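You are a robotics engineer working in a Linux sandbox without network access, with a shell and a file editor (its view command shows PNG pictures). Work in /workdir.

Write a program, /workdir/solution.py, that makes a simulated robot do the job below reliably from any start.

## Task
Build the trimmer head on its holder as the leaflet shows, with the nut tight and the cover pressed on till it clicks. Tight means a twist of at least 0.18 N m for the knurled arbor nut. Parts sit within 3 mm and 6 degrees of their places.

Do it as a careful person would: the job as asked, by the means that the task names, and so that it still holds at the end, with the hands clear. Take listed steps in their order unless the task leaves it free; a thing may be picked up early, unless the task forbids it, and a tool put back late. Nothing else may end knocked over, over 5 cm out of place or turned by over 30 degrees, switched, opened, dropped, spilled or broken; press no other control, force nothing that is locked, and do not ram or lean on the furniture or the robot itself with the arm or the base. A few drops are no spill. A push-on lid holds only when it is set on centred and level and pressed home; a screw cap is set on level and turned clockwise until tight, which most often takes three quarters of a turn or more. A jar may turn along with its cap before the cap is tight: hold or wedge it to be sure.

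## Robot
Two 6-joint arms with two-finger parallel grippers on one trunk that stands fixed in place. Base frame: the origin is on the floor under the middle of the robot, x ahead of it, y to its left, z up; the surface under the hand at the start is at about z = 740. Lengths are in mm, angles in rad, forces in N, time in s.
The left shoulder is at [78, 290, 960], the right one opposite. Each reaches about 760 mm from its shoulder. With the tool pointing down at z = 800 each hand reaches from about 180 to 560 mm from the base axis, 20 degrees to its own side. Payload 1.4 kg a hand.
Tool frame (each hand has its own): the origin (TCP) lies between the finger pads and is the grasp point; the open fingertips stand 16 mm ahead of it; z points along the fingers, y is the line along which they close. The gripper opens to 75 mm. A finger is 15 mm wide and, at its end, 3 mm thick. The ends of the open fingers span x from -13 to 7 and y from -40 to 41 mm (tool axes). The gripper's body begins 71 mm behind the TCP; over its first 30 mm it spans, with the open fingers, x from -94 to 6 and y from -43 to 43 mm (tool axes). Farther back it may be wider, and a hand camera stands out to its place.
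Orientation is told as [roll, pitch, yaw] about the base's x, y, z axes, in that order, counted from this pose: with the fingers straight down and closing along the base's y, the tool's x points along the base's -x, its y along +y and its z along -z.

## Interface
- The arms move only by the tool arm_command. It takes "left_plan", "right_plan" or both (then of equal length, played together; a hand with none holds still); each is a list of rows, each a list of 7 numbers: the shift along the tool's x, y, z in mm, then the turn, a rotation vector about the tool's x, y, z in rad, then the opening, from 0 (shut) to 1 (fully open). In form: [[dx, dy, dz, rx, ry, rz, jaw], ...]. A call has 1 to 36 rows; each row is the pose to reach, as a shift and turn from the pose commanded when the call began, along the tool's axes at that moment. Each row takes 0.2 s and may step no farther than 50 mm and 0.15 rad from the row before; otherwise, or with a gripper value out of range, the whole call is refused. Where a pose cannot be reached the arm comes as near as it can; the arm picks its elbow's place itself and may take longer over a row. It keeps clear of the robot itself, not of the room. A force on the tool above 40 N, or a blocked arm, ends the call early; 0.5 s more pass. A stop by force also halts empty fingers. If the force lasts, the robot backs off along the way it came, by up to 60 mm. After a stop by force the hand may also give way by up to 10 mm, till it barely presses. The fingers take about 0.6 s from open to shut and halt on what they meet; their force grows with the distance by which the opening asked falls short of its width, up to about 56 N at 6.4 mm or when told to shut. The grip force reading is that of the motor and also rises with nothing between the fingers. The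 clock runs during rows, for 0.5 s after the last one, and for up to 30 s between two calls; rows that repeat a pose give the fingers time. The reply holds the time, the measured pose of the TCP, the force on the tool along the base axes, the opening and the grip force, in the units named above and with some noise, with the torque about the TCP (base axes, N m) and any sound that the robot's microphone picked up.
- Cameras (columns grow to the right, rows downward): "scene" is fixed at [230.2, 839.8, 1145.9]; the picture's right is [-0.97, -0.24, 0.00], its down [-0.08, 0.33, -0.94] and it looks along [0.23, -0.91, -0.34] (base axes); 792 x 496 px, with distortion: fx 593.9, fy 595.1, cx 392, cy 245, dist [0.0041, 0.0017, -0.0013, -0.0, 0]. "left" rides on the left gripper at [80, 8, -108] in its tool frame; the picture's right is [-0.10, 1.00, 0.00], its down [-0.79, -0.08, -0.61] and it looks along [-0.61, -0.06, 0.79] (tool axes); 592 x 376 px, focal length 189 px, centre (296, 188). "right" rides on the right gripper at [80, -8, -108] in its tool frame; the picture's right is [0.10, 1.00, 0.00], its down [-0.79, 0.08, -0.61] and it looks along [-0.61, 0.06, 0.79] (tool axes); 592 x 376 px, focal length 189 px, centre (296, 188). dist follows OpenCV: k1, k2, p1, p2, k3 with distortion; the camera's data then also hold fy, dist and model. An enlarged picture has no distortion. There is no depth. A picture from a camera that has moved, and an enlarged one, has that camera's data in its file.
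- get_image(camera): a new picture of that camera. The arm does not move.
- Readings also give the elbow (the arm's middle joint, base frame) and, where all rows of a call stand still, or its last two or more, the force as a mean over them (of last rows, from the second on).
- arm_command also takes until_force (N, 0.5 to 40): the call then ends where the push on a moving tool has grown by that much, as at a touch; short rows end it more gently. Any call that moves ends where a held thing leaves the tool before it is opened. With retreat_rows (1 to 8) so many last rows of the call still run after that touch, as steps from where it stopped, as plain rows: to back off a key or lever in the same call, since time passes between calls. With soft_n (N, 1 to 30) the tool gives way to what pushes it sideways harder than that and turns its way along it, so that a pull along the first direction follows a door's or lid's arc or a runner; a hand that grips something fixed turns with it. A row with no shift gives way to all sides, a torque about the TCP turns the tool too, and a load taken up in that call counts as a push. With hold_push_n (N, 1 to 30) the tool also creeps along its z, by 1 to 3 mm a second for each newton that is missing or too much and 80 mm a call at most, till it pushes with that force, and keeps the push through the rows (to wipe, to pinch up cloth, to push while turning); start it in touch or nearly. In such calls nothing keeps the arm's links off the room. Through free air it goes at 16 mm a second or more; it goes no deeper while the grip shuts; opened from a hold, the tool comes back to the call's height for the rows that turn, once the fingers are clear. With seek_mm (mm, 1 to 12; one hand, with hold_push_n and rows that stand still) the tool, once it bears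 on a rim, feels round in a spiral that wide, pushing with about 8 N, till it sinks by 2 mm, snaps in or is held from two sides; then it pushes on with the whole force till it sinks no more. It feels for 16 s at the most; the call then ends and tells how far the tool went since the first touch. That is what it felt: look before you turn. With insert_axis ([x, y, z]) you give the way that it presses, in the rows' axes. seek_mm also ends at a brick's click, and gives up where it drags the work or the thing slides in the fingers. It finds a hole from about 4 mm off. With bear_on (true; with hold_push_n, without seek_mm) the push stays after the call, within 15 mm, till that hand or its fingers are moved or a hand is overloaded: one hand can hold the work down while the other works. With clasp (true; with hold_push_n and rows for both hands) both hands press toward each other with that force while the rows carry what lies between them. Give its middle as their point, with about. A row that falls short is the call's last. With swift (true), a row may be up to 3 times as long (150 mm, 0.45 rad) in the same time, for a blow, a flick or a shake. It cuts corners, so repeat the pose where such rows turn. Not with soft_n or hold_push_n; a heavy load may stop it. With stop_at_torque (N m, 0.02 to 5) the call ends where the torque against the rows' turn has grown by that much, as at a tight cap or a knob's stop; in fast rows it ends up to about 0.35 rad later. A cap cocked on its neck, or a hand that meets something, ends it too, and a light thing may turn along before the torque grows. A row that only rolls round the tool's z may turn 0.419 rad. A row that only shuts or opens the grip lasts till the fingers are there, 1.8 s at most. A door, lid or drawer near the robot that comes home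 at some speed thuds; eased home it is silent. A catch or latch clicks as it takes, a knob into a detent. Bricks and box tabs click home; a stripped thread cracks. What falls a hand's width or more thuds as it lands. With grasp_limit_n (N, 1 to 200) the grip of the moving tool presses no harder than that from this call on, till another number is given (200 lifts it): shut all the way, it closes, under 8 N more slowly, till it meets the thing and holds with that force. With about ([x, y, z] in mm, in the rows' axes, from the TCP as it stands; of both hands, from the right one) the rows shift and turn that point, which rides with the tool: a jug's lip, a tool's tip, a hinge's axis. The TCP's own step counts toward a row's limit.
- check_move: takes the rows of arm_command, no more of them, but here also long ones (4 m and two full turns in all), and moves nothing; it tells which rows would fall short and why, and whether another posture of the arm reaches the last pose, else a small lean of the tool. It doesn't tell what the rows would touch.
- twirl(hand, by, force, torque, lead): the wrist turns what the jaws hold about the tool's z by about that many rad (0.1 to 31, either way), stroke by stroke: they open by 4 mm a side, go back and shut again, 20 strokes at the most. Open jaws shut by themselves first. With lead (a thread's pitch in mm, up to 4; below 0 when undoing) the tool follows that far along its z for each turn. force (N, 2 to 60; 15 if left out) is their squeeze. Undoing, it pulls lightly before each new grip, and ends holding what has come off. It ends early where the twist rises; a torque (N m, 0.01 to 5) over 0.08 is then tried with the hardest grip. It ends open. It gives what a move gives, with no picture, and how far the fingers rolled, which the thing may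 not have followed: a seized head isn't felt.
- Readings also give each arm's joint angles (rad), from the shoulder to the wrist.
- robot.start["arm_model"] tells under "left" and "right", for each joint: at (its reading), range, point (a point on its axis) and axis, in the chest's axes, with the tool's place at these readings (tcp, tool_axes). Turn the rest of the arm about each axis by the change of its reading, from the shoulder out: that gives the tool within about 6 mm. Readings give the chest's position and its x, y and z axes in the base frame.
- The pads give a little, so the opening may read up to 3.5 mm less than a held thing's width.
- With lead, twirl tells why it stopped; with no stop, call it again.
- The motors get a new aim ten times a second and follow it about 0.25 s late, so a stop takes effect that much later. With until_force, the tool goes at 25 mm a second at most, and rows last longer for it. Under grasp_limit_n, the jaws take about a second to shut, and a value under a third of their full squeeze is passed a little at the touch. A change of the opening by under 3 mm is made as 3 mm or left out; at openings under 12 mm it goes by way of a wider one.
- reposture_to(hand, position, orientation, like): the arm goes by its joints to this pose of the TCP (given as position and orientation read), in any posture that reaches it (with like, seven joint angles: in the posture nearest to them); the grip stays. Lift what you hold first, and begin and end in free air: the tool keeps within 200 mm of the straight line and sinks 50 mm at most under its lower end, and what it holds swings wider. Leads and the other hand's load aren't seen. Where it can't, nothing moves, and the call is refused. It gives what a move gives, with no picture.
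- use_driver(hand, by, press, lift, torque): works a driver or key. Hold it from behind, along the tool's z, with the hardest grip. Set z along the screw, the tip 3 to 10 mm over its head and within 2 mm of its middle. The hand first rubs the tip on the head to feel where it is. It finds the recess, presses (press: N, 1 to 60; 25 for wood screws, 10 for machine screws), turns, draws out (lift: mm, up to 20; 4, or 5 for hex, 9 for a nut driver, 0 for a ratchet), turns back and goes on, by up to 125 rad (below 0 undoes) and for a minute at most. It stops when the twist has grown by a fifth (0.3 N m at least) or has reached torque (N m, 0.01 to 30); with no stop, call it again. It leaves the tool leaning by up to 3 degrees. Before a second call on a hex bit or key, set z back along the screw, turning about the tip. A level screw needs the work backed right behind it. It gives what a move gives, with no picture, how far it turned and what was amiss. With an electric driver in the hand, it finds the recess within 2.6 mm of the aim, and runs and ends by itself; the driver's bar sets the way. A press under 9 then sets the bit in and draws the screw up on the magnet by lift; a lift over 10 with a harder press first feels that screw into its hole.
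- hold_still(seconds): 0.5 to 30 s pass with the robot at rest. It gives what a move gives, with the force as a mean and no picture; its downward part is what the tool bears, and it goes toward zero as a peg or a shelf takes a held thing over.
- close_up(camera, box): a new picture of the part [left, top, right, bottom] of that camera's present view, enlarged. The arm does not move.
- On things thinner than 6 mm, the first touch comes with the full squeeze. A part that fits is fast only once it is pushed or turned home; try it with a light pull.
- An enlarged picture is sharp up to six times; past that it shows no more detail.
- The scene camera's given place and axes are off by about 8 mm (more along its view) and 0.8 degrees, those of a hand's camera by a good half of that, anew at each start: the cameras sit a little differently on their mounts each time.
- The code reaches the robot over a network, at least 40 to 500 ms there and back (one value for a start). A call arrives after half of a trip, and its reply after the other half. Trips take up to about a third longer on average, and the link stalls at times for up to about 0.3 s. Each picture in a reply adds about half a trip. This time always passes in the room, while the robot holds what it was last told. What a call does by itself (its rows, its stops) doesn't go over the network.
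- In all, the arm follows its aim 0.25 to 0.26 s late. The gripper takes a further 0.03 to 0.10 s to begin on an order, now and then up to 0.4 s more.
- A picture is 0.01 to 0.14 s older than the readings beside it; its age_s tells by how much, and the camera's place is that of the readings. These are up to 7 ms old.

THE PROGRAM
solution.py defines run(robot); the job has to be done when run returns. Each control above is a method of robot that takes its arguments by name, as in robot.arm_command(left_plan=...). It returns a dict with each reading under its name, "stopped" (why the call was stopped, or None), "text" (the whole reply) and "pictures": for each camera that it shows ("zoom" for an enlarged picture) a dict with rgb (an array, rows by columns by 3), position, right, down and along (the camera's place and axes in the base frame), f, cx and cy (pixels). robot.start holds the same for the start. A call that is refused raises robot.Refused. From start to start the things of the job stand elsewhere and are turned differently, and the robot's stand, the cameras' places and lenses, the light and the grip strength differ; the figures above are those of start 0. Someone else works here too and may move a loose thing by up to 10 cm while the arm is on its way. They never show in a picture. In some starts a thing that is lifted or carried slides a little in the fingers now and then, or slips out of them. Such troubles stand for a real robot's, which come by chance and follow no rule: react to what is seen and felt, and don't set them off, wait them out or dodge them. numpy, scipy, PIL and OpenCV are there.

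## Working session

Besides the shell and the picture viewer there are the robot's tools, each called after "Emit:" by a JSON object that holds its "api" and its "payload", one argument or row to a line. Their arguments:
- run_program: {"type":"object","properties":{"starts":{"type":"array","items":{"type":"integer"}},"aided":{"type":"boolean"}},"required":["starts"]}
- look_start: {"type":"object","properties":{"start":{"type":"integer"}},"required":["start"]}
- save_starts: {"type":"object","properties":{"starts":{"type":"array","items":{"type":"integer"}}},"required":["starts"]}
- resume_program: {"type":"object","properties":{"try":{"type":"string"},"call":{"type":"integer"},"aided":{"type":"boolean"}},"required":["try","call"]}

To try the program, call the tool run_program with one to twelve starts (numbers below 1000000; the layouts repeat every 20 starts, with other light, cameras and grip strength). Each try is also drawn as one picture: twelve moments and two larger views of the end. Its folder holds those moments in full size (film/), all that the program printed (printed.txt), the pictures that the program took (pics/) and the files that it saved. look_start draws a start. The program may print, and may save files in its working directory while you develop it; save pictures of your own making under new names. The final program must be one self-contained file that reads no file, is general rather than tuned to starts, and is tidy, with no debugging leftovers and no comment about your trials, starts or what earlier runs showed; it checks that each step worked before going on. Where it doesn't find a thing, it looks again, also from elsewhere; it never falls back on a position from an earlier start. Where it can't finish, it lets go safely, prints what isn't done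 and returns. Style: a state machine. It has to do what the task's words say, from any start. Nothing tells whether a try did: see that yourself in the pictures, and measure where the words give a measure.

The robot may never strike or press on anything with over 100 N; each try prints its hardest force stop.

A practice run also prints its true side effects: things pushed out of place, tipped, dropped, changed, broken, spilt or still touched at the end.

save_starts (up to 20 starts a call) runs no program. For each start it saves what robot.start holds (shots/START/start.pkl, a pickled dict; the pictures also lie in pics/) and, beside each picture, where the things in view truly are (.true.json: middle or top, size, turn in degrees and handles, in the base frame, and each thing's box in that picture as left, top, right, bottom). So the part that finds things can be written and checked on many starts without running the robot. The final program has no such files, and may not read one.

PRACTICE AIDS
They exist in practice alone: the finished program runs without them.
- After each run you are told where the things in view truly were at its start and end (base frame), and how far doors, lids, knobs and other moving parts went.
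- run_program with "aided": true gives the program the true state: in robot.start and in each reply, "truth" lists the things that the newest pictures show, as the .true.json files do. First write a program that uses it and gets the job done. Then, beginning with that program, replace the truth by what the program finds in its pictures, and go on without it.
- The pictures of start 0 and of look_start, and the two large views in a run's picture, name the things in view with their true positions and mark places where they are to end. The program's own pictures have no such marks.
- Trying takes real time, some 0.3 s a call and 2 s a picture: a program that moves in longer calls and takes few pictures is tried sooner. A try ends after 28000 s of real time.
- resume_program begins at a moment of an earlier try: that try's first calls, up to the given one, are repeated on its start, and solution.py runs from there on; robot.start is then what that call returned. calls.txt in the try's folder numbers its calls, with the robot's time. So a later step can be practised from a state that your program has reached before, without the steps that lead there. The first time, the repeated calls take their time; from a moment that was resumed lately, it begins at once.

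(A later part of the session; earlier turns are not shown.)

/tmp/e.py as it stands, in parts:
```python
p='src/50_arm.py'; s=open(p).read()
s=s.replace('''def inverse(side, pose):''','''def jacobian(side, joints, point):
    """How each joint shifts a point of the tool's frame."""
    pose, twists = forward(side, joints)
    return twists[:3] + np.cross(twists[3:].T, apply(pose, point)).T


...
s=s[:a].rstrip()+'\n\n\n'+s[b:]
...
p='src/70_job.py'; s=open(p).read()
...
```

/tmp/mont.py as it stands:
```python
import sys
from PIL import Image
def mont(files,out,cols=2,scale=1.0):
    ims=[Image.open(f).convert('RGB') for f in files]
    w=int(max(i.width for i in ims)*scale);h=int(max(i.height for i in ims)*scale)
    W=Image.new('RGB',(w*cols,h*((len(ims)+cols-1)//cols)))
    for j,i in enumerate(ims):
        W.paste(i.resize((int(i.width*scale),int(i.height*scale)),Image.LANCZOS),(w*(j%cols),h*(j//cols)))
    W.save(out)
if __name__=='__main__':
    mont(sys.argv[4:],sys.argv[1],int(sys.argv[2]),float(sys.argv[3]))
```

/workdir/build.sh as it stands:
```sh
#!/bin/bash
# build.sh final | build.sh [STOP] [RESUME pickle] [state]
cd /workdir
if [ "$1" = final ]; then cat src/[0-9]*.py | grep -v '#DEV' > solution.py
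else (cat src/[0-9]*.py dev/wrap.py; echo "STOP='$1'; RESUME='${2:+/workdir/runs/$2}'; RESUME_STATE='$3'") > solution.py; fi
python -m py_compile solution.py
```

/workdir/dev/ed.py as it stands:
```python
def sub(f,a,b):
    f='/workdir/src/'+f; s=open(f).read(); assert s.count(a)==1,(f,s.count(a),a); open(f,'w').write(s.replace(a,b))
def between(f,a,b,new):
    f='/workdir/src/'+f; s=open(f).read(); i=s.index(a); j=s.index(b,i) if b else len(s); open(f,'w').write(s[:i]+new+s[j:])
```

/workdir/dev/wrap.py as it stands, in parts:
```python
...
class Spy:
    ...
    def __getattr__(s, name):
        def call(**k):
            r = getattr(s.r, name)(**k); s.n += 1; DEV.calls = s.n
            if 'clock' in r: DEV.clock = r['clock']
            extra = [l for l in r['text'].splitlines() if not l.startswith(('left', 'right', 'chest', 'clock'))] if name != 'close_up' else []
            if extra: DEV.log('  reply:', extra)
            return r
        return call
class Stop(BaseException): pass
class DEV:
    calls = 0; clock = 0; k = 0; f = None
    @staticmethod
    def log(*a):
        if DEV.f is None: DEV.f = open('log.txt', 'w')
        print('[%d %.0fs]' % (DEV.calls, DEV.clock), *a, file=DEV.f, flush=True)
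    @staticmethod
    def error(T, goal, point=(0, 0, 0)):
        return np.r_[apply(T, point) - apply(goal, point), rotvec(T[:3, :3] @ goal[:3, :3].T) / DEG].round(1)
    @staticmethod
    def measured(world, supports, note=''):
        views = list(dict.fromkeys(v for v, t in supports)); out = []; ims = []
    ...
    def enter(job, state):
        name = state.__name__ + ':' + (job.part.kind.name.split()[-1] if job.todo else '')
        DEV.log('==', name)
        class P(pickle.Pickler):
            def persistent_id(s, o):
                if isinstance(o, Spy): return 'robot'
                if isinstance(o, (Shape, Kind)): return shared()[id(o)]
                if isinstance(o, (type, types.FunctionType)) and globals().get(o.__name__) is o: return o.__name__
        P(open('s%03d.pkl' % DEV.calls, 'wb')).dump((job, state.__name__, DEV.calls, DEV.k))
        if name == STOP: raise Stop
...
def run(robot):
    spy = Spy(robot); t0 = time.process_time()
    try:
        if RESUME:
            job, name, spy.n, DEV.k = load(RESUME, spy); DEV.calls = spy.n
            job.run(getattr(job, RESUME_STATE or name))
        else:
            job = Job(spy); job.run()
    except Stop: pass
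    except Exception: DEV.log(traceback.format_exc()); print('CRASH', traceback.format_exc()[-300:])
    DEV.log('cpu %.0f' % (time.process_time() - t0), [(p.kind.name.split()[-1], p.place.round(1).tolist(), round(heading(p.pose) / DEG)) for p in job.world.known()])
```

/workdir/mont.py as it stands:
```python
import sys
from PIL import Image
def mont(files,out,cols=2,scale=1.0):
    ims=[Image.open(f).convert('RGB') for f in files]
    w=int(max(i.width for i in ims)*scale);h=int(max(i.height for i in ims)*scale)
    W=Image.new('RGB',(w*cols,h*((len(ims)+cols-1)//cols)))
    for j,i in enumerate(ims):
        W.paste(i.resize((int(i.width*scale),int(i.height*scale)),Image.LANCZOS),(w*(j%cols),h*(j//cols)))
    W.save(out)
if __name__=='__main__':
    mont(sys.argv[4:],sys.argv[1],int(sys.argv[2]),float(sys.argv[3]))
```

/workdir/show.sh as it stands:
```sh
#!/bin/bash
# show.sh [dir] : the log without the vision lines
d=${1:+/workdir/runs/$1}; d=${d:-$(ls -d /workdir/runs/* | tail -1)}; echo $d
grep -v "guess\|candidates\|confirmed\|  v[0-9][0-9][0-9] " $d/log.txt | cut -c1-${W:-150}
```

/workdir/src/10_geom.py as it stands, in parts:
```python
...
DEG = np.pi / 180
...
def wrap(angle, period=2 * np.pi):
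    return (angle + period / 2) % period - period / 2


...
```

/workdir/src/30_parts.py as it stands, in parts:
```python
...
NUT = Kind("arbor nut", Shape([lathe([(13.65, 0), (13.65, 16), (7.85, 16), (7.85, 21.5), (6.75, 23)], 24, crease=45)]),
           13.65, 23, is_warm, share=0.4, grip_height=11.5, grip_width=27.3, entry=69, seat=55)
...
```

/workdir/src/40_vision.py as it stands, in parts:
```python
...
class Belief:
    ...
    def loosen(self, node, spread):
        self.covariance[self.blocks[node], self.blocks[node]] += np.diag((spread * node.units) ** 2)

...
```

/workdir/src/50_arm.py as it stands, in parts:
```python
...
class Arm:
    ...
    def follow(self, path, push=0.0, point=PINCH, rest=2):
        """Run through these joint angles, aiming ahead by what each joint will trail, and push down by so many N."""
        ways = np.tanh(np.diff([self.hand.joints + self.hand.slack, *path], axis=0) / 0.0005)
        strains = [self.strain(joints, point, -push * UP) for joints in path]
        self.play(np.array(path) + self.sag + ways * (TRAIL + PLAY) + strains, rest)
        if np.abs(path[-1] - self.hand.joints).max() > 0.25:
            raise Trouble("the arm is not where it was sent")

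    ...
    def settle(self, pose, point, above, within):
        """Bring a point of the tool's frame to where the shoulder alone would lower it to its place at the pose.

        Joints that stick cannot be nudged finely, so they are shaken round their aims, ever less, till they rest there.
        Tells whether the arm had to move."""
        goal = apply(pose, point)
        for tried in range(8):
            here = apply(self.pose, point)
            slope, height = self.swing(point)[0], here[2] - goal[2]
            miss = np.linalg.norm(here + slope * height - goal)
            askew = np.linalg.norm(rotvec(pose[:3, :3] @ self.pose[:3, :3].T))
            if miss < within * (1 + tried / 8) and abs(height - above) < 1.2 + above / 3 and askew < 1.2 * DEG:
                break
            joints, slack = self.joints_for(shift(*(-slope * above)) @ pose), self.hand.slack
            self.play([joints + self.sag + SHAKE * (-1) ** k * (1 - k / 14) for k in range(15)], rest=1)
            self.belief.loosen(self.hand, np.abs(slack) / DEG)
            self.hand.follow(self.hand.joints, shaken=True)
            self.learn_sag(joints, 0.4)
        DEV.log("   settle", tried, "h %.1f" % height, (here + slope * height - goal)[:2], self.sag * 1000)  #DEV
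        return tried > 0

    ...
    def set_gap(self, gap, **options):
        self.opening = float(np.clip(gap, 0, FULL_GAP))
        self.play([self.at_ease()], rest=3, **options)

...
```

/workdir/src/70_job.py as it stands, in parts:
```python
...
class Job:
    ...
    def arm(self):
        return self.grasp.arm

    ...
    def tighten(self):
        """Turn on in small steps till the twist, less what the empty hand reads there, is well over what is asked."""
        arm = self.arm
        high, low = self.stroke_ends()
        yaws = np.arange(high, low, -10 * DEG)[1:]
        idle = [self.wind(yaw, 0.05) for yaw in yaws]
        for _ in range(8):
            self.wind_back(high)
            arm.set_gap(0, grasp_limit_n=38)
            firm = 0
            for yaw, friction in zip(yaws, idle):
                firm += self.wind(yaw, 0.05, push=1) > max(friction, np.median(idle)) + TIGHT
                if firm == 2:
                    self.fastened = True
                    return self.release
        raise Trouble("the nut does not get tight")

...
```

```bash
cd /workdir; W=130 ./show.sh 029_start44 | grep -v "stops so far" | awk -F'[][ ]' '$2>=225 && $2<=300' | head -70
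```

```text
[225 502s]   wind [-0.4 -0.   1.2  0.   0.1  0. ] [-6.42 -2.   -0.28] -0.02 40.9
[228 502s] watch h 58.7 [ 0.21 -0.08] tilt 0.5 [-6.42 -2.   -0.28]
[230 510s]   wind [ 2.1  0.6 -1.9  0.9 -0.3 -0.1] [-3.43 -4.85  0.12] 0.08 26.2
[232 517s]   wind [ 0.4  0.3  0.9  0.1  0.  -0.2] [-6.16 -2.13 -0.37] -0.04 41.3
[234 524s]   wind [ 2.7  0.9 -0.7  0.4 -0.6 -0.2] [-2.86 -4.93  0.37] 0.06 26.2
[236 531s]   wind [-0.1  0.5  1.2 -0.2 -0.   0.1] [-4.84 -1.85 -0.1 ] -0.01 41.3
[238 538s]   wind [ 2.9  1.2 -0.5  0.7 -0.4 -0.3] [-2.85 -4.57  0.2 ] 0.05 26.2
[240 544s]   wind [-1.5  0.4  0.4 -0.1  0.1  0.1] [-5.77 -1.94 -0.28] -0.04 41.3
[242 552s]   wind [ 4.   1.  -2.4  0.7 -0.3 -0.4] [-2.89 -4.74  0.27] 0.08 26.2
[244 558s]   wind [ 0.4  1.   0.1 -0.2 -0.   0. ] [-6.23 -1.8  -0.39] -0.01 41.3
[246 565s]   wind [ 2.1  0.6 -2.8  0.6 -0.4 -0.1] [-2.91 -4.61  0.38] 0.06 26.2
[248 572s]   wind [-0.5  1.   2.   0.1 -0.1  0. ] [-5.39 -2.03 -0.07] 0.0 41.3
[251 572s] watch h 56.3 [0.2  0.07] tilt 0.4 [-5.39 -2.03 -0.07]
[253 580s]   wind [-1.6 -2.9 -5.1 -0.4  1.3  0.2] [-4.13 -5.43  0.15] 0.05 26.2
[255 587s]   wind [-0.1  1.4  0.2  0.1 -0.   0.5] [-5.9  -1.94 -0.23] -0.03 40.9
[257 594s]   wind [-2.  -4.2 -5.6 -0.6  0.6  0.2] [-2.85 -4.6  -0.02] 0.09 26.2
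[259 601s]   wind [-0.   1.4 -1.  -0.2 -0.1  0.1] [-6.05 -2.1  -0.23] -0.02 40.9
[262 601s] watch h 55.2 [0.09 0.05] tilt 0.5 [-6.05 -2.1  -0.23]
[262 601s] == tighten:nut
[263 604s]   wind [-5.8  2.9 -5.4 -0.1  0.6  0.6] [3.87 1.65 0.07] -0.02 40.9
[264 606s]   wind [-6.7  2.9 -6.1  0.1  1.3  0.5] [ 4.31  2.02 -0.16] 0.02 40.9
[265 608s]   wind [-8.2  2.5 -8.4 -0.1  1.5  0.6] [ 3.77  2.05 -0.12] 0.04 40.9
[266 610s]   wind [-7.5  1.1 -8.7 -0.3  1.5  0.7] [1.78 1.29 0.22] 0.05 40.9
[267 612s]   wind [-5.7 -0.2 -8.4 -0.3  1.1  0.4] [ 2.95  1.53 -0.87] 0.05 40.9
[268 614s]   wind [-4.6 -0.2 -5.4 -0.3  0.8  0.1] [-2.32 -1.78 -0.28] 0.03 40.9
[269 616s]   wind [-3.1  0.7 -2.6 -0.1  0.1  0.3] [-1.43 -1.61 -0.06] 0.04 40.9
[270 618s]   wind [-2.2  1.8 -0.3  0.  -0.   0.4] [-3.64 -3.11 -0.01] 0.06 40.9
[271 620s]   wind [-2.9  1.7 -0.2  0.1  0.1  0.3] [-3.55 -3.12 -0.1 ] 0.07 40.9
[272 622s]   wind [-2.3  2.  -1.   0.1  0.2  0.5] [-4.36 -4.15 -0.23] 0.01 40.9
[273 624s]   wind [-2.1  0.5 -0.4  0.1  0.3  0.3] [-4.46 -4.95 -0.04] 0.02 40.9
[275 631s]   wind [-3.4  0.9 -1.1 -0.1  0.3  0.2] [-5.74 -1.94 -0.54] -0.05 40.9
[276 634s] SETBACK stopped in row 16 (right hand): the force on the tool passed its limit at 40 N (the readings are from after the
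[276 634s] == recover:nut
[280 644s] == retake:nut
[284 649s] watch h 55.4 [0.23 0.22] tilt 0.2 [-6.22 -4.32 -1.52]
[285 653s] == screw:nut
[287 658s]   wind [ 0.3 -0.5  3.7  0.1 -0.1 -0.1] [-5.44 -2.16 -0.31] 0.0 40.9
[289 666s]    settle 2 h -0.9 [-0.57  0.19] [ 0.43  3.31 -4.15  2.42  1.15  1.14]
[292 666s] watch h 55.3 [0.62 0.04] tilt 0.3 [-1.2 -0.6 -0.4]
[292 666s] == tighten:nut
[293 670s]   wind [-3.   1.2 -3.7  0.1  0.8  0.5] [ 4.08  1.65 -0.36] 0.04 40.9
[294 672s]   wind [-4.   1.8 -4.3  0.   0.9  0.4] [4.36 2.   0.25] 0.0 40.9
[295 674s]   wind [-6.1  0.6 -6.5  0.1  1.8  0.5] [ 4.35  2.41 -0.17] 0.01 40.9
[296 676s]   wind [-5.  -1.  -7.4 -0.5  1.6  0.2] [ 2.91  2.03 -0.03] 0.01 40.9
[297 678s]   wind [-3.1  0.9 -6.6 -0.1  0.7  0.1] [ 4.26  2.16 -0.56] 0.04 40.9
[298 680s]   wind [-1.9 -0.8 -7.3 -0.4  0.6  0.2] [ 3.56  1.64 -0.57] 0.05 40.9
[299 682s]   wind [-1.   0.2 -4.1 -0.3  0.4  0.1] [-1.09 -0.99  0.29] 0.0 40.9
[300 684s]   wind [ 0.8  0.2  1.1  0.1  0.1 -0.2] [-4.34 -3.29  0.39] 0.01 40.9
```

```bash
cd /workdir; cat > dev/summ.py <<'E'
import sys,re,glob,numpy as np
for d in sorted(glob.glob('/workdir/runs/%s_*'%sys.argv[1]),key=lambda d:int(d.split('start')[-1])):
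    L=open(d+'/log.txt').read().splitlines(); parts=[]; state=''; winds=[]; tq=[]; last=None
    for l in L:
        m=re.match(r'\[(\d+) (\d+)s\] (.*)',l)
        if not m: continue
        t,x=int(m[2]),m[3]
        if x.startswith('=='):
            prev=state; state,name=x[3:].split(':')
            if not parts or (prev=='check' and state in('find','finish')) or prev=='calibrate': parts.append(dict(name=name[:4] if parts else 'cal',t=t,ev=''))
            parts[-1]['ev']+={'lift_off':'L','recover':'R','retake':'T'}.get(state,'')
        elif x.startswith('wiggled'): parts[-1]['ev']+='w'
        elif x.startswith('pressed'): parts[-1]['ev']+='p'
        elif x.startswith('watch') and state=='release': parts[-1]['ev']+='@'+x.split()[2]
        elif x.strip().startswith('wind'):
            v=[float(k) for k in re.findall(r'-?\d+\.\d*',x)]; winds.append(v[:3])
            if state=='tighten' and v[-1]<35: tq.append(v[-2])
    print(d.split('/')[-1][4:],' '.join('%s(%d)%s'%(p['name'],q['t']-p['t'],p['ev']) for p,q in zip(parts,parts[1:]+[dict(t=t)]) if p['name']))
    if winds: print('    wind',np.min(winds,0),np.max(winds,0),'tq',tq[-5:])
    for l in L:
        if 'SETBACK' in l or 'Error' in l: print('    ',l[:130])
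E
python dev/summ.py 029; for s in 40 41 42 44; do grep -h "pressed" runs/029_start$s/log.txt | tail -1; done
```

```text
start40 cal(67) cup(61)@38.1 hous(85)w@51.0 nut(451)wLwLww@55.2 eyel(73)w@67.2 eyel(54)@67.1 spri(55)@70.8 spoo(66)ww@59.7 cove(79)wppp@82.0
    wind [-1.4 -6.4 -6.5] [4.8 3.2 5.9] tq [0.03, 0.09, 0.05, 0.33, 0.38]
start41 cal(79) cup(115)@38.0 hous(67)@51.0 nut(429)w@55.1 eyel(81)w@67.1 eyel(56)@67.1 spri(104)w@70.5 spoo(79)w@59.7 cove(87)ppp@81.9
    wind [-2.5 -6.1 -2.9] [1.9 2.2 2. ] tq [0.27, 0.32, 0.22, 0.2, 0.31]
start42 cal(64) cup(59)@37.9 hous(74)w@50.9 nut(431)ww@55.1 eyel(68)w@67.1 eyel(50)@67.1 spri(84)w@70.0 spoo(56)@59.6 cove(69)ppp@82.0
    wind [-3.2 -4.  -4.9] [4.6 3.3 6.1] tq [0.23, 0.37, 0.22, 0.06, 0.44]
start44 cal(73) cup(71)w@37.9 hous(84)w@51.0 nut(493)wwRT@55.0 eyel(196)w@67.3 eyel(63)w@67.0 spri(77)w@71.7 spoo(79)ww@59.5 cove(82)wppp@82.0
    wind [-15.2  -4.2 -10.2] [4.  2.9 3.7] tq [0.11, 0.02, 0.38, 0.23, 0.39]
     [276 634s] SETBACK stopped in row 16 (right hand): the force on the tool passed its limit at 40 N (the readings are from after the
[539 984s] pressed h 75.9 5.4 [-1.49 -1.44 17.83] True
[501 1088s] pressed h 73.7 5.0 [ 0.49  0.87 17.31] True
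[534 948s] pressed h 74.1 4.9 [ 0.94  1.03 17.7 ] True
[571 1210s] pressed h 73.2 4.7 [ 0.06  0.21 15.66] True
```

```bash
cd /workdir; rm -f runs/0[0-2][0-9]_*/s*.pkl; PYTHONPATH=dev python - <<'E'
from ed import *
sub('70_job.py','''            arm.set_gap(0, grasp_limit_n=38)
''','''            for squeeze in (NUT.squeeze, 38):
                arm.set_gap(0, grasp_limit_n=squeeze)
''')
sub('50_arm.py','''        ways = np.tanh(np.diff([self.hand''','''        DEV.before = self.hand.joints  #DEV
        ways = np.tanh(np.diff([self.hand''')
sub('50_arm.py','''        if np.abs(path[-1] - self.hand.joints).max() > 0.25:''','''        DEV.track(self, "follow", path, ways, push, rest)  #DEV
        if np.abs(path[-1] - self.hand.joints).max() > 0.25:''')
sub('50_arm.py','''            self.belief.loosen(self.hand, np.abs(slack) / DEG)
''','''            DEV.track(self, "shake", [joints], None, 0, 1)  #DEV
            self.belief.loosen(self.hand, np.abs(slack) / DEG)
''')
s=open('dev/wrap.py').read()
s=s.replace('''    @staticmethod
    def error(''','''    rec = []; state = ''; before = None
    @staticmethod
    def track(arm, what, path, ways, push, rest):
        DEV.rec.append(dict(side=arm.side, what=what, path=np.array(path), ways=ways, push=push, rest=rest, aim=arm.aim, q=arm.hand.joints, before=DEV.before, sag=arm.sag, state=DEV.state, opening=arm.opening, force=arm.force, call=DEV.calls))
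    @staticmethod
    def error(''')
s=s.replace("        DEV.log('==', name)\n","        DEV.log('==', name); DEV.state = name\n")
s=s.replace("class Stop(","View.__getstate__ = lambda s: {k: v for k, v in vars(s).items() if k not in ('rgb', 'tones', 'levels')}\nclass Stop(")
s=s.replace("    DEV.log('cpu","    pickle.dump(DEV.rec, open('track.pkl', 'wb'))\n    DEV.log('cpu")
s=s.replace("'chest', 'clock'))]","'chest', 'clock', 'stops so far'))]")
open('dev/wrap.py','w').write(s)
E
./build.sh
```

```text
(no output)
```

Emit:
{"api": "run_program", "payload": {
  "starts": [43,45,46,47,48,49,50,51,52,53,54,55]
}}

```text
start 43: the program ran to its end; ended at 1045 s after 465 calls; force stops 0; side effects: none; picture: runs/030_start43/film.png
truly, at the start (base frame, mm): guard cup middle [376.0, 86.0, 746.0], turned -98.0 degrees; spool housing middle [492.0, 307.0, 759.0], turned -92.0 degrees; line eyelet middle [481.0, 178.0, 751.0], turned -99.0 degrees; line eyelet middle [589.0, 141.0, 751.0], turned -68.0 degrees; spool spring middle [451.0, -39.0, 752.0], turned -123.0 degrees; wound spool middle [465.0, -288.0, 771.0], turned -110.0 degrees; knurled arbor nut middle [391.0, -112.0, 751.0], turned -121.0 degrees; spool cover middle [613.0, -312.0, 750.0], turned -62.0 degrees
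truly, at the end (base frame, mm): guard cup middle [550.0, 0.0, 784.0], turned -115.0 degrees; spool housing middle [492.0, 307.0, 759.0], turned -92.0 degrees; line eyelet middle [481.0, 178.0, 751.0], turned -99.0 degrees; line eyelet middle [589.0, 141.0, 751.0], turned -68.0 degrees; spool spring middle [451.0, -39.0, 752.0], turned -123.0 degrees; wound spool middle [465.0, -288.0, 771.0], turned -110.0 degrees; knurled arbor nut middle [391.0, -112.0, 751.0], turned -121.0 degrees; spool cover middle [613.0, -312.0, 750.0], turned -62.0 degrees
setback: the spool housing is not where it was seen
setback: the spool housing is nowhere to be seen
setback: the spool housing is nowhere to be seen
setback: the spool housing is nowhere to be seen
setback: the spool housing is nowhere to be seen
setback: the spool housing is nowhere to be seen
setback: the spool housing is nowhere to be seen
setback: the spool housing is nowhere to be seen
setback: the spool housing is nowhere to be seen
not done: spool housing, arbor nut, line eyelet, line eyelet, spool spring, wound spool, spool cover

start 45: the program ran to its end; ended at 1362 s after 720 calls; force stops 0; side effects: none; picture: runs/030_start45/film.png
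truly, at the start (base frame, mm): guard cup middle [374.0, 24.0, 746.0], turned -107.0 degrees; spool housing middle [599.0, 334.0, 759.0], turned -103.0 degrees; line eyelet middle [616.0, 210.0, 751.0], turned -93.0 degrees; line eyelet middle [456.0, 130.0, 751.0], turned -91.0 degrees; spool spring middle [514.0, -123.0, 752.0], turned -92.0 degrees; wound spool middle [411.0, -238.0, 771.0], turned -81.0 degrees; knurled arbor nut middle [468.0, -107.0, 751.0], turned -55.0 degrees; spool cover middle [565.0, -266.0, 750.0], turned -90.0 degrees
truly, at the end (base frame, mm): guard cup middle [550.0, 1.0, 784.0], turned -111.0 degrees; spool housing middle [550.0, 0.0, 810.0], turned -88.0 degrees; line eyelet middle [549.0, 44.0, 818.0], turned -88.0 degrees; line eyelet middle [551.0, -46.0, 818.0], turned -88.0 degrees; spool spring middle [549.0, 0.0, 823.0], turned 104.0 degrees; wound spool middle [549.0, 0.0, 831.0], turned -60.0 degrees; knurled arbor nut middle [550.0, 0.0, 806.0], turned -37.0 degrees; spool cover middle [550.0, 0.0, 833.0], turned -70.0 degrees
setback: stopped in row 4 (right hand): the held thing left the tool; the commanded pose is now the measured one
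setback: stopped in row 5 (right hand): the held thing left the tool; the commanded pose is now the measured one
setback: stopped in row 5 (right hand): the held thing left the tool; the commanded pose is now the measured one
the trimmer head is built

start 46: the program ran to its end; ended at 1001 s after 542 calls; force stops 0; side effects: none; picture: runs/030_start46/film.png
truly, at the start (base frame, mm): guard cup middle [358.0, 92.0, 746.0], turned -68.0 degrees; spool housing middle [486.0, 329.0, 759.0], turned -114.0 degrees; line eyelet middle [582.0, 209.0, 751.0], turned -63.0 degrees; line eyelet middle [449.0, 121.0, 751.0], turned -56.0 degrees; spool spring middle [437.0, -14.0, 752.0], turned -90.0 degrees; wound spool middle [414.0, -276.0, 771.0], turned -84.0 degrees; knurled arbor nut middle [333.0, -24.0, 751.0], turned -130.0 degrees; spool cover middle [648.0, -232.0, 750.0], turned -116.0 degrees
truly, at the end (base frame, mm): guard cup middle [549.0, -1.0, 784.0], turned -76.0 degrees; spool housing middle [550.0, 0.0, 810.0], turned -88.0 degrees; line eyelet middle [549.0, 45.0, 818.0], turned -88.0 degrees; line eyelet middle [551.0, -45.0, 818.0], turned -88.0 degrees; spool spring middle [549.0, 0.0, 823.0], turned -79.0 degrees; wound spool middle [550.0, -1.0, 831.0], turned -61.0 degrees; knurled arbor nut middle [550.0, 0.0, 806.0], turned -114.0 degrees; spool cover middle [550.0, 0.0, 833.0], turned -93.0 degrees
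the trimmer head is built

start 47: the program ran to its end; ended at 1054 s after 537 calls; force stops 0; side effects: none; picture: runs/030_start47/film.png
truly, at the start (base frame, mm): guard cup middle [473.0, 126.0, 746.0], turned -117.0 degrees; spool housing middle [584.0, 273.0, 759.0], turned -100.0 degrees; line eyelet middle [512.0, 194.0, 751.0], turned -65.0 degrees; line eyelet middle [596.0, 139.0, 751.0], turned -58.0 degrees; spool spring middle [495.0, -137.0, 752.0], turned -113.0 degrees; wound spool middle [428.0, -227.0, 771.0], turned -93.0 degrees; knurled arbor nut middle [413.0, -108.0, 751.0], turned -122.0 degrees; spool cover middle [600.0, -324.0, 750.0], turned -76.0 degrees
truly, at the end (base frame, mm): guard cup middle [550.0, 0.0, 784.0], turned -135.0 degrees; spool housing middle [550.0, 0.0, 810.0], turned -92.0 degrees; line eyelet middle [551.0, 44.0, 818.0], turned -92.0 degrees; line eyelet middle [549.0, -45.0, 818.0], turned -92.0 degrees; spool spring middle [550.0, -1.0, 823.0], turned -100.0 degrees; wound spool middle [549.0, -1.0, 831.0], turned -69.0 degrees; knurled arbor nut middle [550.0, 0.0, 806.0], turned -105.0 degrees; spool cover middle [550.0, 0.0, 833.0], turned -42.0 degrees
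the trimmer head is built

start 48: the program ran to its end; ended at 344 s after 214 calls; force stops 0; side effects: none; picture: runs/030_start48/film.png
truly, at the start (base frame, mm): guard cup middle [347.0, 98.0, 746.0], turned -118.0 degrees; spool housing middle [401.0, 288.0, 759.0], turned -73.0 degrees; line eyelet middle [463.0, 179.0, 751.0], turned -112.0 degrees; line eyelet middle [531.0, 168.0, 751.0], turned -112.0 degrees; spool spring middle [454.0, -80.0, 752.0], turned -59.0 degrees; wound spool middle [438.0, -281.0, 771.0], turned -110.0 degrees; knurled arbor nut middle [394.0, -84.0, 751.0], turned -99.0 degrees; spool cover middle [602.0, -321.0, 750.0], turned -120.0 degrees
truly, at the end (base frame, mm): guard cup middle [556.0, 13.0, 791.0], turned -113.0 degrees; spool housing middle [401.0, 288.0, 759.0], turned -73.0 degrees; line eyelet middle [463.0, 179.0, 751.0], turned -112.0 degrees; line eyelet middle [531.0, 168.0, 751.0], turned -112.0 degrees; spool spring middle [454.0, -80.0, 752.0], turned -59.0 degrees; wound spool middle [438.0, -281.0, 771.0], turned -110.0 degrees; knurled arbor nut middle [394.0, -84.0, 751.0], turned -99.0 degrees; spool cover middle [602.0, -321.0, 750.0], turned -120.0 degrees
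setback: the guard cup is not where it was seen
setback: the guard cup is not where it should be
setback: no hand can get at the guard cup
setback: no hand can get at the guard cup
setback: no hand can get at the guard cup
setback: no hand can get at the guard cup
setback: no hand can get at the guard cup
setback: no hand can get at the guard cup
setback: no hand can get at the guard cup
not done: guard cup, spool housing, arbor nut, line eyelet, line eyelet, spool spring, wound spool, spool cover

start 49: the program ran to its end; ended at 1094 s after 554 calls; force stops 0; side effects: none; picture: runs/030_start49/film.png
truly, at the start (base frame, mm): guard cup middle [470.0, 178.0, 746.0], turned -118.0 degrees; spool housing middle [562.0, 313.0, 759.0], turned -98.0 degrees; line eyelet middle [617.0, 176.0, 751.0], turned -69.0 degrees; line eyelet middle [426.0, 53.0, 751.0], turned -128.0 degrees; spool spring middle [545.0, -142.0, 752.0], turned -115.0 degrees; wound spool middle [423.0, -240.0, 771.0], turned -77.0 degrees; knurled arbor nut middle [456.0, -14.0, 751.0], turned -107.0 degrees; spool cover middle [562.0, -240.0, 750.0], turned -92.0 degrees
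truly, at the end (base frame, mm): guard cup middle [549.0, 0.0, 784.0], turned -137.0 degrees; spool housing middle [550.0, 0.0, 810.0], turned -88.0 degrees; line eyelet middle [548.0, 45.0, 818.0], turned -88.0 degrees; line eyelet middle [551.0, -46.0, 818.0], turned -88.0 degrees; spool spring middle [550.0, 0.0, 823.0], turned -85.0 degrees; wound spool middle [550.0, 0.0, 831.0], turned -54.0 degrees; knurled arbor nut middle [550.0, 0.0, 806.0], turned -87.0 degrees; spool cover middle [550.0, 0.0, 833.0], turned -74.0 degrees
the trimmer head is built

start 50: the program ran to its end; ended at 1085 s after 578 calls; force stops 0; side effects: none; picture: runs/030_start50/film.png
truly, at the start (base frame, mm): guard cup middle [343.0, 104.0, 746.0], turned -116.0 degrees; spool housing middle [380.0, 270.0, 759.0], turned -67.0 degrees; line eyelet middle [516.0, 155.0, 751.0], turned -61.0 degrees; line eyelet middle [463.0, 14.0, 751.0], turned -114.0 degrees; spool spring middle [527.0, -124.0, 752.0], turned -104.0 degrees; wound spool middle [446.0, -289.0, 771.0], turned -113.0 degrees; knurled arbor nut middle [444.0, -150.0, 751.0], turned -63.0 degrees; spool cover middle [584.0, -290.0, 750.0], turned -85.0 degrees
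truly, at the end (base frame, mm): guard cup middle [550.0, 0.0, 784.0], turned -153.0 degrees; spool housing middle [550.0, 0.0, 810.0], turned -88.0 degrees; line eyelet middle [549.0, 45.0, 818.0], turned -88.0 degrees; spool spring middle [550.0, 0.0, 823.0], turned -81.0 degrees; wound spool middle [549.0, -1.0, 831.0], turned -105.0 degrees; knurled arbor nut middle [550.0, 0.0, 806.0], turned -54.0 degrees; spool cover middle [550.0, 0.0, 833.0], turned -52.0 degrees
setback: the arbor nut is not where it was seen
setback: stopped in row 3 (right hand): the held thing left the tool; the commanded pose is now the measured one
the trimmer head is built

start 51: the program ran to its end; ended at 944 s after 501 calls; force stops 0; side effects: none; picture: runs/030_start51/film.png
truly, at the start (base frame, mm): guard cup middle [372.0, 78.0, 746.0], turned -73.0 degrees; spool housing middle [441.0, 199.0, 759.0], turned -42.0 degrees; line eyelet middle [457.0, 96.0, 751.0], turned -101.0 degrees; line eyelet middle [560.0, 163.0, 751.0], turned -76.0 degrees; spool spring middle [598.0, -172.0, 752.0], turned -117.0 degrees; wound spool middle [441.0, -261.0, 771.0], turned -65.0 degrees; knurled arbor nut middle [342.0, -50.0, 751.0], turned -108.0 degrees; spool cover middle [704.0, -285.0, 750.0], turned -102.0 degrees
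truly, at the end (base frame, mm): guard cup middle [550.0, 0.0, 784.0], turned -86.0 degrees; spool housing middle [550.0, 0.0, 810.0], turned -91.0 degrees; line eyelet middle [549.0, -45.0, 818.0], turned -91.0 degrees; line eyelet middle [551.0, 45.0, 818.0], turned -91.0 degrees; wound spool middle [550.0, 0.0, 831.0], turned -40.0 degrees; knurled arbor nut middle [550.0, 0.0, 806.0], turned -120.0 degrees; spool cover middle [550.0, 0.0, 833.0], turned -73.0 degrees
the trimmer head is built

start 52: the program ran to its end; ended at 923 s after 501 calls; force stops 0; side effects: none; picture: runs/030_start52/film.png
truly, at the start (base frame, mm): guard cup middle [423.0, 150.0, 746.0], turned -117.0 degrees; spool housing middle [472.0, 309.0, 759.0], turned -85.0 degrees; line eyelet middle [493.0, 161.0, 751.0], turned -75.0 degrees; line eyelet middle [570.0, 178.0, 751.0], turned -58.0 degrees; spool spring middle [607.0, -111.0, 752.0], turned -66.0 degrees; wound spool middle [438.0, -234.0, 771.0], turned -115.0 degrees; knurled arbor nut middle [459.0, -115.0, 751.0], turned -76.0 degrees; spool cover middle [688.0, -281.0, 750.0], turned -126.0 degrees
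truly, at the end (base frame, mm): guard cup middle [550.0, 0.0, 784.0], turned -140.0 degrees; spool housing middle [550.0, 0.0, 810.0], turned -88.0 degrees; line eyelet middle [548.0, 45.0, 818.0], turned -88.0 degrees; spool spring middle [549.0, 0.0, 823.0], turned -53.0 degrees; wound spool middle [549.0, 0.0, 831.0], turned -92.0 degrees; knurled arbor nut middle [550.0, 0.0, 806.0], turned -44.0 degrees; spool cover middle [550.0, 0.0, 833.0], turned -98.0 degrees
setback: the arbor nut is not where it was seen
the trimmer head is built

start 53: the program ran to its end; ended at 1034 s after 586 calls; force stops 0; side effects: none; picture: runs/030_start53/film.png
truly, at the start (base frame, mm): guard cup middle [471.0, 180.0, 746.0], turned -96.0 degrees; spool housing middle [428.0, 303.0, 759.0], turned -113.0 degrees; line eyelet middle [455.0, 48.0, 751.0], turned -100.0 degrees; line eyelet middle [612.0, 107.0, 751.0], turned -97.0 degrees; spool spring middle [542.0, -175.0, 752.0], turned -55.0 degrees; wound spool middle [468.0, -269.0, 771.0], turned -87.0 degrees; knurled arbor nut middle [459.0, -51.0, 751.0], turned -72.0 degrees; spool cover middle [608.0, -303.0, 750.0], turned -119.0 degrees
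truly, at the end (base frame, mm): guard cup middle [550.0, 0.0, 784.0], turned -92.0 degrees; spool housing middle [550.0, 0.0, 810.0], turned -88.0 degrees; line eyelet middle [549.0, 44.0, 818.0], turned -88.0 degrees; spool spring middle [550.0, 0.0, 823.0], turned -24.0 degrees; wound spool middle [549.0, -1.0, 831.0], turned -75.0 degrees; knurled arbor nut middle [550.0, 0.0, 806.0], turned -63.0 degrees; spool cover middle [550.0, 0.0, 833.0], turned -89.0 degrees
setback: stopped in row 5 (right hand): the held thing left the tool; the commanded pose is now the measured one
setback: stopped in row 4 (right hand): the held thing left the tool; the commanded pose is now the measured one
the trimmer head is built

start 54: the program ran to its end; ended at 1108 s after 535 calls; force stops 0; side effects: none; picture: runs/030_start54/film.png
truly, at the start (base frame, mm): guard cup middle [435.0, 71.0, 746.0], turned -95.0 degrees; spool housing middle [512.0, 280.0, 759.0], turned -104.0 degrees; line eyelet middle [613.0, 104.0, 751.0], turned -54.0 degrees; line eyelet middle [453.0, 125.0, 751.0], turned -111.0 degrees; spool spring middle [474.0, -133.0, 752.0], turned -91.0 degrees; wound spool middle [452.0, -297.0, 771.0], turned -84.0 degrees; knurled arbor nut middle [408.0, -65.0, 751.0], turned -109.0 degrees; spool cover middle [661.0, -278.0, 750.0], turned -74.0 degrees
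truly, at the end (base frame, mm): guard cup middle [550.0, 0.0, 784.0], turned -103.0 degrees; spool housing middle [550.0, 0.0, 810.0], turned -90.0 degrees; line eyelet middle [550.0, 45.0, 818.0], turned -90.0 degrees; line eyelet middle [550.0, -45.0, 818.0], turned -90.0 degrees; spool spring middle [549.0, 0.0, 823.0], turned -90.0 degrees; wound spool middle [550.0, 0.0, 831.0], turned -54.0 degrees; knurled arbor nut middle [550.0, 0.0, 806.0], turned -96.0 degrees; spool cover middle [550.0, 0.0, 833.0], turned -44.0 degrees
the trimmer head is built

start 55: the program ran to its end; ended at 654 s after 301 calls; force stops 0; side effects: none; picture: runs/030_start55/film.png
truly, at the start (base frame, mm): guard cup middle [471.0, 155.0, 746.0], turned -63.0 degrees; spool housing middle [528.0, 281.0, 759.0], turned -49.0 degrees; line eyelet middle [633.0, 74.0, 751.0], turned -76.0 degrees; line eyelet middle [457.0, 47.0, 751.0], turned -124.0 degrees; spool spring middle [403.0, -60.0, 752.0], turned -52.0 degrees; wound spool middle [404.0, -249.0, 771.0], turned -52.0 degrees; knurled arbor nut middle [475.0, -124.0, 751.0], turned -87.0 degrees; spool cover middle [559.0, -286.0, 750.0], turned -78.0 degrees
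truly, at the end (base frame, mm): guard cup middle [549.0, 0.0, 784.0], turned -77.0 degrees; spool housing middle [550.0, 0.0, 810.0], turned -88.0 degrees; line eyelet middle [633.0, 74.0, 751.0], turned -76.0 degrees; line eyelet middle [457.0, 47.0, 751.0], turned -124.0 degrees; spool spring middle [403.0, -60.0, 752.0], turned -52.0 degrees; wound spool middle [404.0, -249.0, 771.0], turned -52.0 degrees; knurled arbor nut middle [550.0, 0.0, 806.0], turned -78.0 degrees; spool cover middle [559.0, -286.0, 750.0], turned -78.0 degrees
setback: the spool housing is not where it was seen
setback: no hand can get at the line eyelet
setback: no hand can get at the line eyelet
setback: no hand can get at the line eyelet
setback: no hand can get at the line eyelet
setback: no hand can get at the line eyelet
setback: no hand can get at the line eyelet
setback: no hand can get at the line eyelet
setback: no hand can get at the line eyelet
setback: no hand can get at the line eyelet
not done: line eyelet, line eyelet, spool spring, wound spool, spool cover
```

```bash
cd /workdir; python dev/summ.py 030
```

```text
start43 cal(62) cup(57)@38.0 hous(926)RRRRRRRR
     [77 130s] SETBACK the spool housing is not where it was seen
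     [124 238s] SETBACK the spool housing is nowhere to be seen
     [172 350s] SETBACK the spool housing is nowhere to be seen
     [220 461s] SETBACK the spool housing is nowhere to be seen
     [268 574s] SETBACK the spool housing is nowhere to be seen
     [316 685s] SETBACK the spool housing is nowhere to be seen
     [364 798s] SETBACK the spool housing is nowhere to be seen
     [412 915s] SETBACK the spool housing is nowhere to be seen
     [460 1031s] SETBACK the spool housing is nowhere to be seen
start45 cal(69) cup(152)R@38.1 hous(100)w@51.0 nut(429)wLww@55.2 eyel(74)@67.3 eyel(77)@67.2 spri(278)RRw@71.4 spoo(98)wLw@59.8 cove(78)wppp@82.0
    wind [-6.6 -5.1 -7.7] [1.  2.  4.6] tq [0.22, 0.46, 0.27, 0.06, 0.4]
     [51 100s] SETBACK stopped in row 4 (right hand): the held thing left the tool; the commanded pose is now the measured one
     [451 942s] SETBACK stopped in row 5 (right hand): the held thing left the tool; the commanded pose is now the measured one
     [515 1033s] SETBACK stopped in row 5 (right hand): the held thing left the tool; the commanded pose is now the measured one
start46 cal(67) cup(92)w@38.0 hous(82)w@51.0 nut(396)w@55.1 eyel(60)@67.2 eyel(63)w@66.9 spri(98)ww@72.1 spoo(66)w@59.7 cove(70)ppp@81.9
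    wind [-1.5 -5.5 -2.2] [6.2 2.8 3.6] tq [0.27, 0.33, 0.21, 0.09, 0.39]
start47 cal(71) cup(67)@38.1 hous(87)w@51.0 nut(476)w@55.2 eyel(82)@67.1 eyel(57)@67.1 spri(61)@71.2 spoo(68)@59.6 cove(78)ppp@82.0
    wind [-2.4 -4.4 -4.4] [4.5 2.7 4.7] tq [0.24, 0.33, 0.55]
start48 cal(64) cup(280)RwLRRRRRRR
     [39 78s] SETBACK the guard cup is not where it was seen
     [171 272s] SETBACK the guard cup is not where it should be
     [193 282s] SETBACK no hand can get at the guard cup
     [196 320s] SETBACK no hand can get at the guard cup
     [199 324s] SETBACK no hand can get at the guard cup
     [202 328s] SETBACK no hand can get at the guard cup
     [205 332s] SETBACK no hand can get at the guard cup
     [208 336s] SETBACK no hand can get at the guard cup
     [211 340s] SETBACK no hand can get at the guard cup
start49 cal(72) cup(93)@38.1 hous(77)w@51.0 nut(399)w@55.2 eyel(97)w@67.1 eyel(80)@67.1 spri(82)w@71.0 spoo(65)@59.7 cove(122)wLwwppp@82.0
    wind [-2.6 -2.9 -1.9] [4.7 3.4 4.4] tq [0.27, 0.42, 0.17, 0.37]
start50 cal(67) cup(79)w@37.9 hous(65)w@51.0 nut(466)Rww@55.2 eyel(88)@67.2 eyel(60)w@67.0 spri(71)w@70.8 spoo(99)Rw@59.6 cove(84)wwppp@82.0
    wind [-5.5 -8.3 -2.6] [7.  3.1 5.9] tq [0.23, 0.38, 0.25, 0.12, 0.47]
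     [121 224s] SETBACK the arbor nut is not where it was seen
     [478 924s] SETBACK stopped in row 3 (right hand): the held thing left the tool; the commanded pose is now the measured one
start51 cal(65) cup(75)@37.9 hous(57)@51.2 nut(383)ww@55.0 eyel(66)@67.2 eyel(69)w@67.1 spri(64)w@70.9 spoo(81)w@59.6 cove(77)ppp@82.0
    wind [-3.2 -2.6 -2.1] [6.  5.3 4.3] tq [0.15, 0.27, 0.15, 0.38, 0.42]
start52 cal(66) cup(60)w@38.0 hous(64)@51.0 nut(404)Rww@55.3 eyel(48)@67.2 eyel(60)w@67.2 spri(56)w@70.9 spoo(76)ww@59.7 cove(82)pppp@82.0
    wind [-1.3 -4.1 -6.1] [2.6 2.1 3.5] tq [0.07, 0.11, 0.04, 0.41, 0.4]
     [114 203s] SETBACK the arbor nut is not where it was seen
start53 cal(64) cup(72)w@38.1 hous(72)w@50.9 nut(413)w@55.1 eyel(61)w@67.1 eyel(64)ww@67.2 spri(125)Rww@71.5 spoo(92)Rw@59.6 cove(65)wwpp@82.0
    wind [-3.  -2.5 -4.3] [5.1 4.9 2.7] tq [0.31, 0.36, 0.07, 0.26, 0.3]
     [416 784s] SETBACK stopped in row 5 (right hand): the held thing left the tool; the commanded pose is now the measured one
     [490 893s] SETBACK stopped in row 4 (right hand): the held thing left the tool; the commanded pose is now the measured one
start54 cal(73) cup(94)w@38.1 hous(80)w@50.9 nut(492)w@55.1 eyel(59)@67.1 eyel(69)@67.0 spri(77)w@71.9 spoo(76)ww@59.6 cove(81)ppp@82.0
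    wind [-1.7 -5.2 -4.6] [4.  2.3 4.1] tq [0.14, 0.28, 0.11, 0.33, 0.34]
start55 cal(70) cup(61)@38.0 hous(118)R@51.0 nut(396)w@55.2 eyel(9)RRRRRRRR
    wind [-3.  -3.5 -4.5] [4.9 3.2 7.1] tq [0.19, 0.39, 0.26, 0.04, 0.4]
     [76 138s] SETBACK the spool housing is not where it was seen
     [299 645s] SETBACK no hand can get at the line eyelet
     [299 645s] SETBACK no hand can get at the line eyelet
     [299 645s] SETBACK no hand can get at the line eyelet
     [299 645s] SETBACK no hand can get at the line eyelet
     [299 645s] SETBACK no hand can get at the line eyelet
     [299 645s] SETBACK no hand can get at the line eyelet
     [299 645s] SETBACK no hand can get at the line eyelet
     [299 645s] SETBACK no hand can get at the line eyelet
     [299 645s] SETBACK no hand can get at the line eyelet
```

```bash
cd /workdir/runs; grep -h "housing" 030_start43/log.txt | grep -v "==\|SETB" | head -30 | cut -c1-170; grep -h "confirmed" 030_start43/log.txt | head -12 | tr '\n' ' '; awk -F'[][ ]' '$2>=74 && $2<=100' 030_start43/calls.txt | head -0; ls 030_start43/pics | grep png | sed -n '45,62p' | tr '\n' ' '
```

```text
[7 2s] candidates spool housing scene [(0.26, [492.0, 302.0]), (0.22, [494.0, 300.0]), (0.08, [444.0, 366.0]), (0.07, [548.0, 231.0]), (0.06, [440.0, 360.0])]
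[8 2s]     guess spool housing yaw 88 support 0.45 evidence 157.9 tint 0.93 [491.95 301.76 740.03]
[8 2s]     guess spool housing yaw 115 support 0.29 evidence 90.1 tint 0.93 [492.46 301.03 740.02]
[8 2s]     guess spool housing yaw -137 support 0.36 evidence 86.7 tint 0.92 [492.37 301.78 740.  ]
[8 2s]     guess spool housing yaw 150 support 0.27 evidence 77.3 tint 0.93 [492.2  301.42 740.03]
[8 2s]     guess spool housing yaw 177 support 0.28 evidence 81.3 tint 0.93 [492.46 300.92 740.02]
[71 119s] plan spool housing left [  1.5 -43.3  28.  -46.3   0.  -41.1]
[77 130s]     guess spool housing yaw 88 support 0.49 evidence 170.7 tint 0.38 [494.09 311.83 739.16]
[77 130s]     guess spool housing yaw 103 support 0.32 evidence 114.4 tint 0.37 [494.16 311.24 739.13]
[77 130s]     guess spool housing yaw -133 support 0.34 evidence 104.8 tint 0.38 [494.01 311.96 739.19]
[77 130s]     guess spool housing yaw -146 support 0.27 evidence 97.5 tint 0.38 [494.86 312.06 739.26]
[77 130s]     guess spool housing yaw 158 support 0.24 evidence 86.0 tint 0.38 [494.24 311.7  739.19]
[85 138s] candidates spool housing scene [(0.26, [490.0, 310.0]), (0.08, [442.0, 372.0]), (0.07, [548.0, 238.0]), (0.07, [548.0, 240.0]), (0.06, [480.0, 304.0])]
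[86 138s]     guess spool housing yaw -142 support 0.08 evidence 8.6 tint 0.41 [439.81 370.08 740.03]
[86 138s]     guess spool housing yaw -101 support 0.05 evidence 1.8 tint 0.41 [440.46 371.55 739.98]
[86 138s]     guess spool housing yaw 175 support 0.06 evidence 5.1 tint 0.42 [439.13 369.47 740.  ]
[86 138s]     guess spool housing yaw -156 support 0.06 evidence 7.1 tint 0.41 [439.95 369.9  739.98]
[86 138s]     guess spool housing yaw 130 support 0.04 evidence -5.5 tint 0.42 [440.29 370.97 739.99]
[87 138s]     guess spool housing yaw 89 support 0.06 evidence 7.3 tint 0.47 [547.02 240.26 740.01]
[87 138s]     guess spool housing yaw -120 support 0.07 evidence 8.7 tint 0.45 [546.9  239.33 740.02]
[87 138s]     guess spool housing yaw -165 support 0.06 evidence 7.5 tint 0.46 [548.78 242.13 740.02]
[87 138s]     guess spool housing yaw -144 support 0.09 evidence 9.8 tint 0.47 [547.05 240.46 740.03]
[87 138s]     guess spool housing yaw 164 support 0.04 evidence -0.9 tint 0.48 [542.13 239.63 740.01]
[88 138s]     guess spool housing yaw -108 support 0.04 evidence -3.8 tint 0.81 [482.63 299.06 740.05]
[88 138s]     guess spool housing yaw -37 support 0.04 evidence -0.5 tint 0.63 [471.91 287.44 739.97]
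[88 138s]     guess spool housing yaw 179 support 0.03 evidence -7.2 tint 0.73 [476.72 294.86 739.99]
[88 138s]     guess spool housing yaw -66 support 0.03 evidence -6.2 tint 0.73 [479.53 291.91 740.01]
[88 138s]     guess spool housing yaw -124 support 0.04 evidence -2.1 tint 0.79 [482.63 297.87 739.98]
[97 176s] candidates spool housing left []
[101 184s] candidates spool housing left []
[6 2s]   v001 confirmed s:hold 100 [7 2s]   v002 confirmed s:spoo 100 [8 2s]   v003 confirmed s:hous 100 [9 2s]   v004 confirmed s:cove 100 [10 2s]   v005 confirmed s:cup 100 [11 2s]   v006 confirmed s:nut 100 [12 2s]   v007 confirmed s:spri 100 [13 2s]   v008 confirmed s:eyel 100 [14 2s]   v009 confirmed s:eyel 100 [37 75s]   v018 confirmed r:cup 100 [85 138s]   v027 confirmed s:spoo 100 [89 138s]   v028 confirmed s:cove 100 095_zoom.png 101_zoom.png 102_zoom.png 103_zoom.png 104_zoom.png 106_zoom.png 108_zoom.png 109_zoom.png 110_zoom.png 111_zoom.png 112_zoom.png 113_zoom.png 115_zoom.png 118_zoom.png 119_zoom.png 120_zoom.png 122_zoom.png 123_zoom.png 
```

```bash
cd /workdir/runs; grep -n "" 030_start43/calls.txt | sed -n '76,78p'; ls 030_start43/pics | grep png | sed -n '40,46p' | tr '\n' ' '; for s in 48 50 52 55; do echo; echo $s; grep -B7 -m1 "not where it was seen" 030_start$s/log.txt | cut -c1-130; done
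```

```text
76:76 130.4 s arm_command
77:77 130.5 s close_up
78:78 132.5 s arm_command
079_zoom.png 082_zoom.png 083_zoom.png 087_zoom.png 088_zoom.png 095_zoom.png 101_zoom.png 
48
[30 61s]   v015  l:hold 53 | s:hold 52,f 72,f 73
[32 64s]   v016  l:f 67,f 80
[34 64s]   v017  l:hold 47 | s:hold 50,f 12,f 64
[34 64s] == find:cup
[34 64s] == approach:cup
[34 64s] plan guard cup right [ 1.3 54.  31.   0.   0.  30. ]
[39 78s]     guess guard cup yaw -1 support 0.04 evidence -2.2 tint 1.00 [344.43 103.52 740.28]
[39 78s] SETBACK the guard cup is not where it was seen

50
[115 211s]   v034  l:hold 51,hous 46 | s:hold 48,hous 48
[115 211s] watch h 51.0 [-0.25  0.57] tilt 0.0 [-1.39  0.69 -1.58]
[115 211s] == check:housing
[115 211s] == find:nut
[115 211s] == approach:nut
[115 211s] plan arbor nut right [ 1.3 12.  28.   0.   0.  30. ]
[121 224s]     guess arbor nut yaw -1 support 0.00 evidence -12.8 tint 0.00 [ 444.38 -166.84  738.3 ]
[121 224s] SETBACK the arbor nut is not where it was seen

52
[109 190s]   v034  l:hold 54,hous 47 | s:hold 53,hous 49
[109 190s] watch h 51.0 [ 0.35 -0.12] tilt 0.1 [ 0.73 -0.32 -1.41]
[109 190s] == check:housing
[109 190s] == find:nut
[109 190s] == approach:nut
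[109 190s] plan arbor nut right [ 1.5  6.  28.   0.   0.  30. ]
[114 203s]     guess arbor nut yaw -6 support 0.01 evidence -11.3 tint 0.00 [ 441.37 -129.15  738.33]
[114 203s] SETBACK the arbor nut is not where it was seen

55
[72 131s] == approach:housing
[72 131s] plan spool housing left [  1.2  -7.3  28.  -46.3   0.  -48. ]
[76 138s]     guess spool housing yaw 163 support 0.04 evidence -6.6 tint 0.40 [515.97 285.68 739.2 ]
[76 138s]     guess spool housing yaw -178 support 0.05 evidence -2.1 tint 0.44 [523.37 292.19 738.91]
[76 138s]     guess spool housing yaw -135 support 0.04 evidence -7.1 tint 0.24 [529.36 261.06 739.19]
[76 138s]     guess spool housing yaw -87 support 0.03 evidence -8.7 tint 0.43 [521.97 291.12 738.99]
[76 138s]     guess spool housing yaw 129 support 0.01 evidence -12.5 tint 0.37 [517.42 280.73 739.3 ]
[76 138s] SETBACK the spool housing is not where it was seen
```

```bash
cd /workdir/runs; for s in 48:cup 50:nut 52:nut 55:housing; do n=${s%:*}; k=${s#*:}; echo $n; grep "candidates.*$k" 030_start$n/log.txt | head -3 | cut -c1-110; done; ls 030_start48/pics | grep png | sed -n '24,30p' | tr '\n' ' '; python ../mont.py /tmp/m.png 3 0.8 030_start43/pics/095_zoom.png 030_start43/pics/101_zoom.png 030_start43/pics/111_zoom.png; echo
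```

```text
48
[9 2s] candidates guard cup scene [(0.28, [358.0, 100.0]), (0.28, [360.0, 102.0]), (0.1, [694.0, 38.0]), (0.08
[49 86s] candidates guard cup scene [(0.31, [356.0, 104.0]), (0.15, [360.0, 102.0]), (0.09, [692.0, 40.0]), (0
[64 125s] candidates guard cup left [(0.08, [735.0, 62.0]), (0.07, [734.0, 110.0]), (0.07, [706.0, 14.0]), (0.
50
[12 3s] candidates arbor nut scene [(0.3, [436.0, -138.0]), (0.09, [422.0, -222.0])]
[131 232s] candidates arbor nut scene [(0.31, [375.0, -126.0]), (0.16, [374.0, -120.0])]
52
[10 2s] candidates arbor nut scene [(0.31, [465.0, -88.0]), (0.08, [428.0, -153.0]), (0.08, [414.0, -165.0])]
[123 211s] candidates arbor nut scene [(0.28, [404.0, -134.0]), (0.09, [398.0, -104.0])]
55
[9 3s] candidates spool housing scene [(0.22, [525.0, 278.0]), (0.08, [480.0, 315.0]), (0.08, [483.0, 315.0]),
[86 146s] candidates spool housing scene [(0.2, [552.0, 326.0]), (0.09, [508.0, 360.0]), (0.06, [508.0, 358.0]
036_zoom.png 037_zoom.png 038_zoom.png 040_zoom.png 041_zoom.png 042_zoom.png 049_zoom.png 
```

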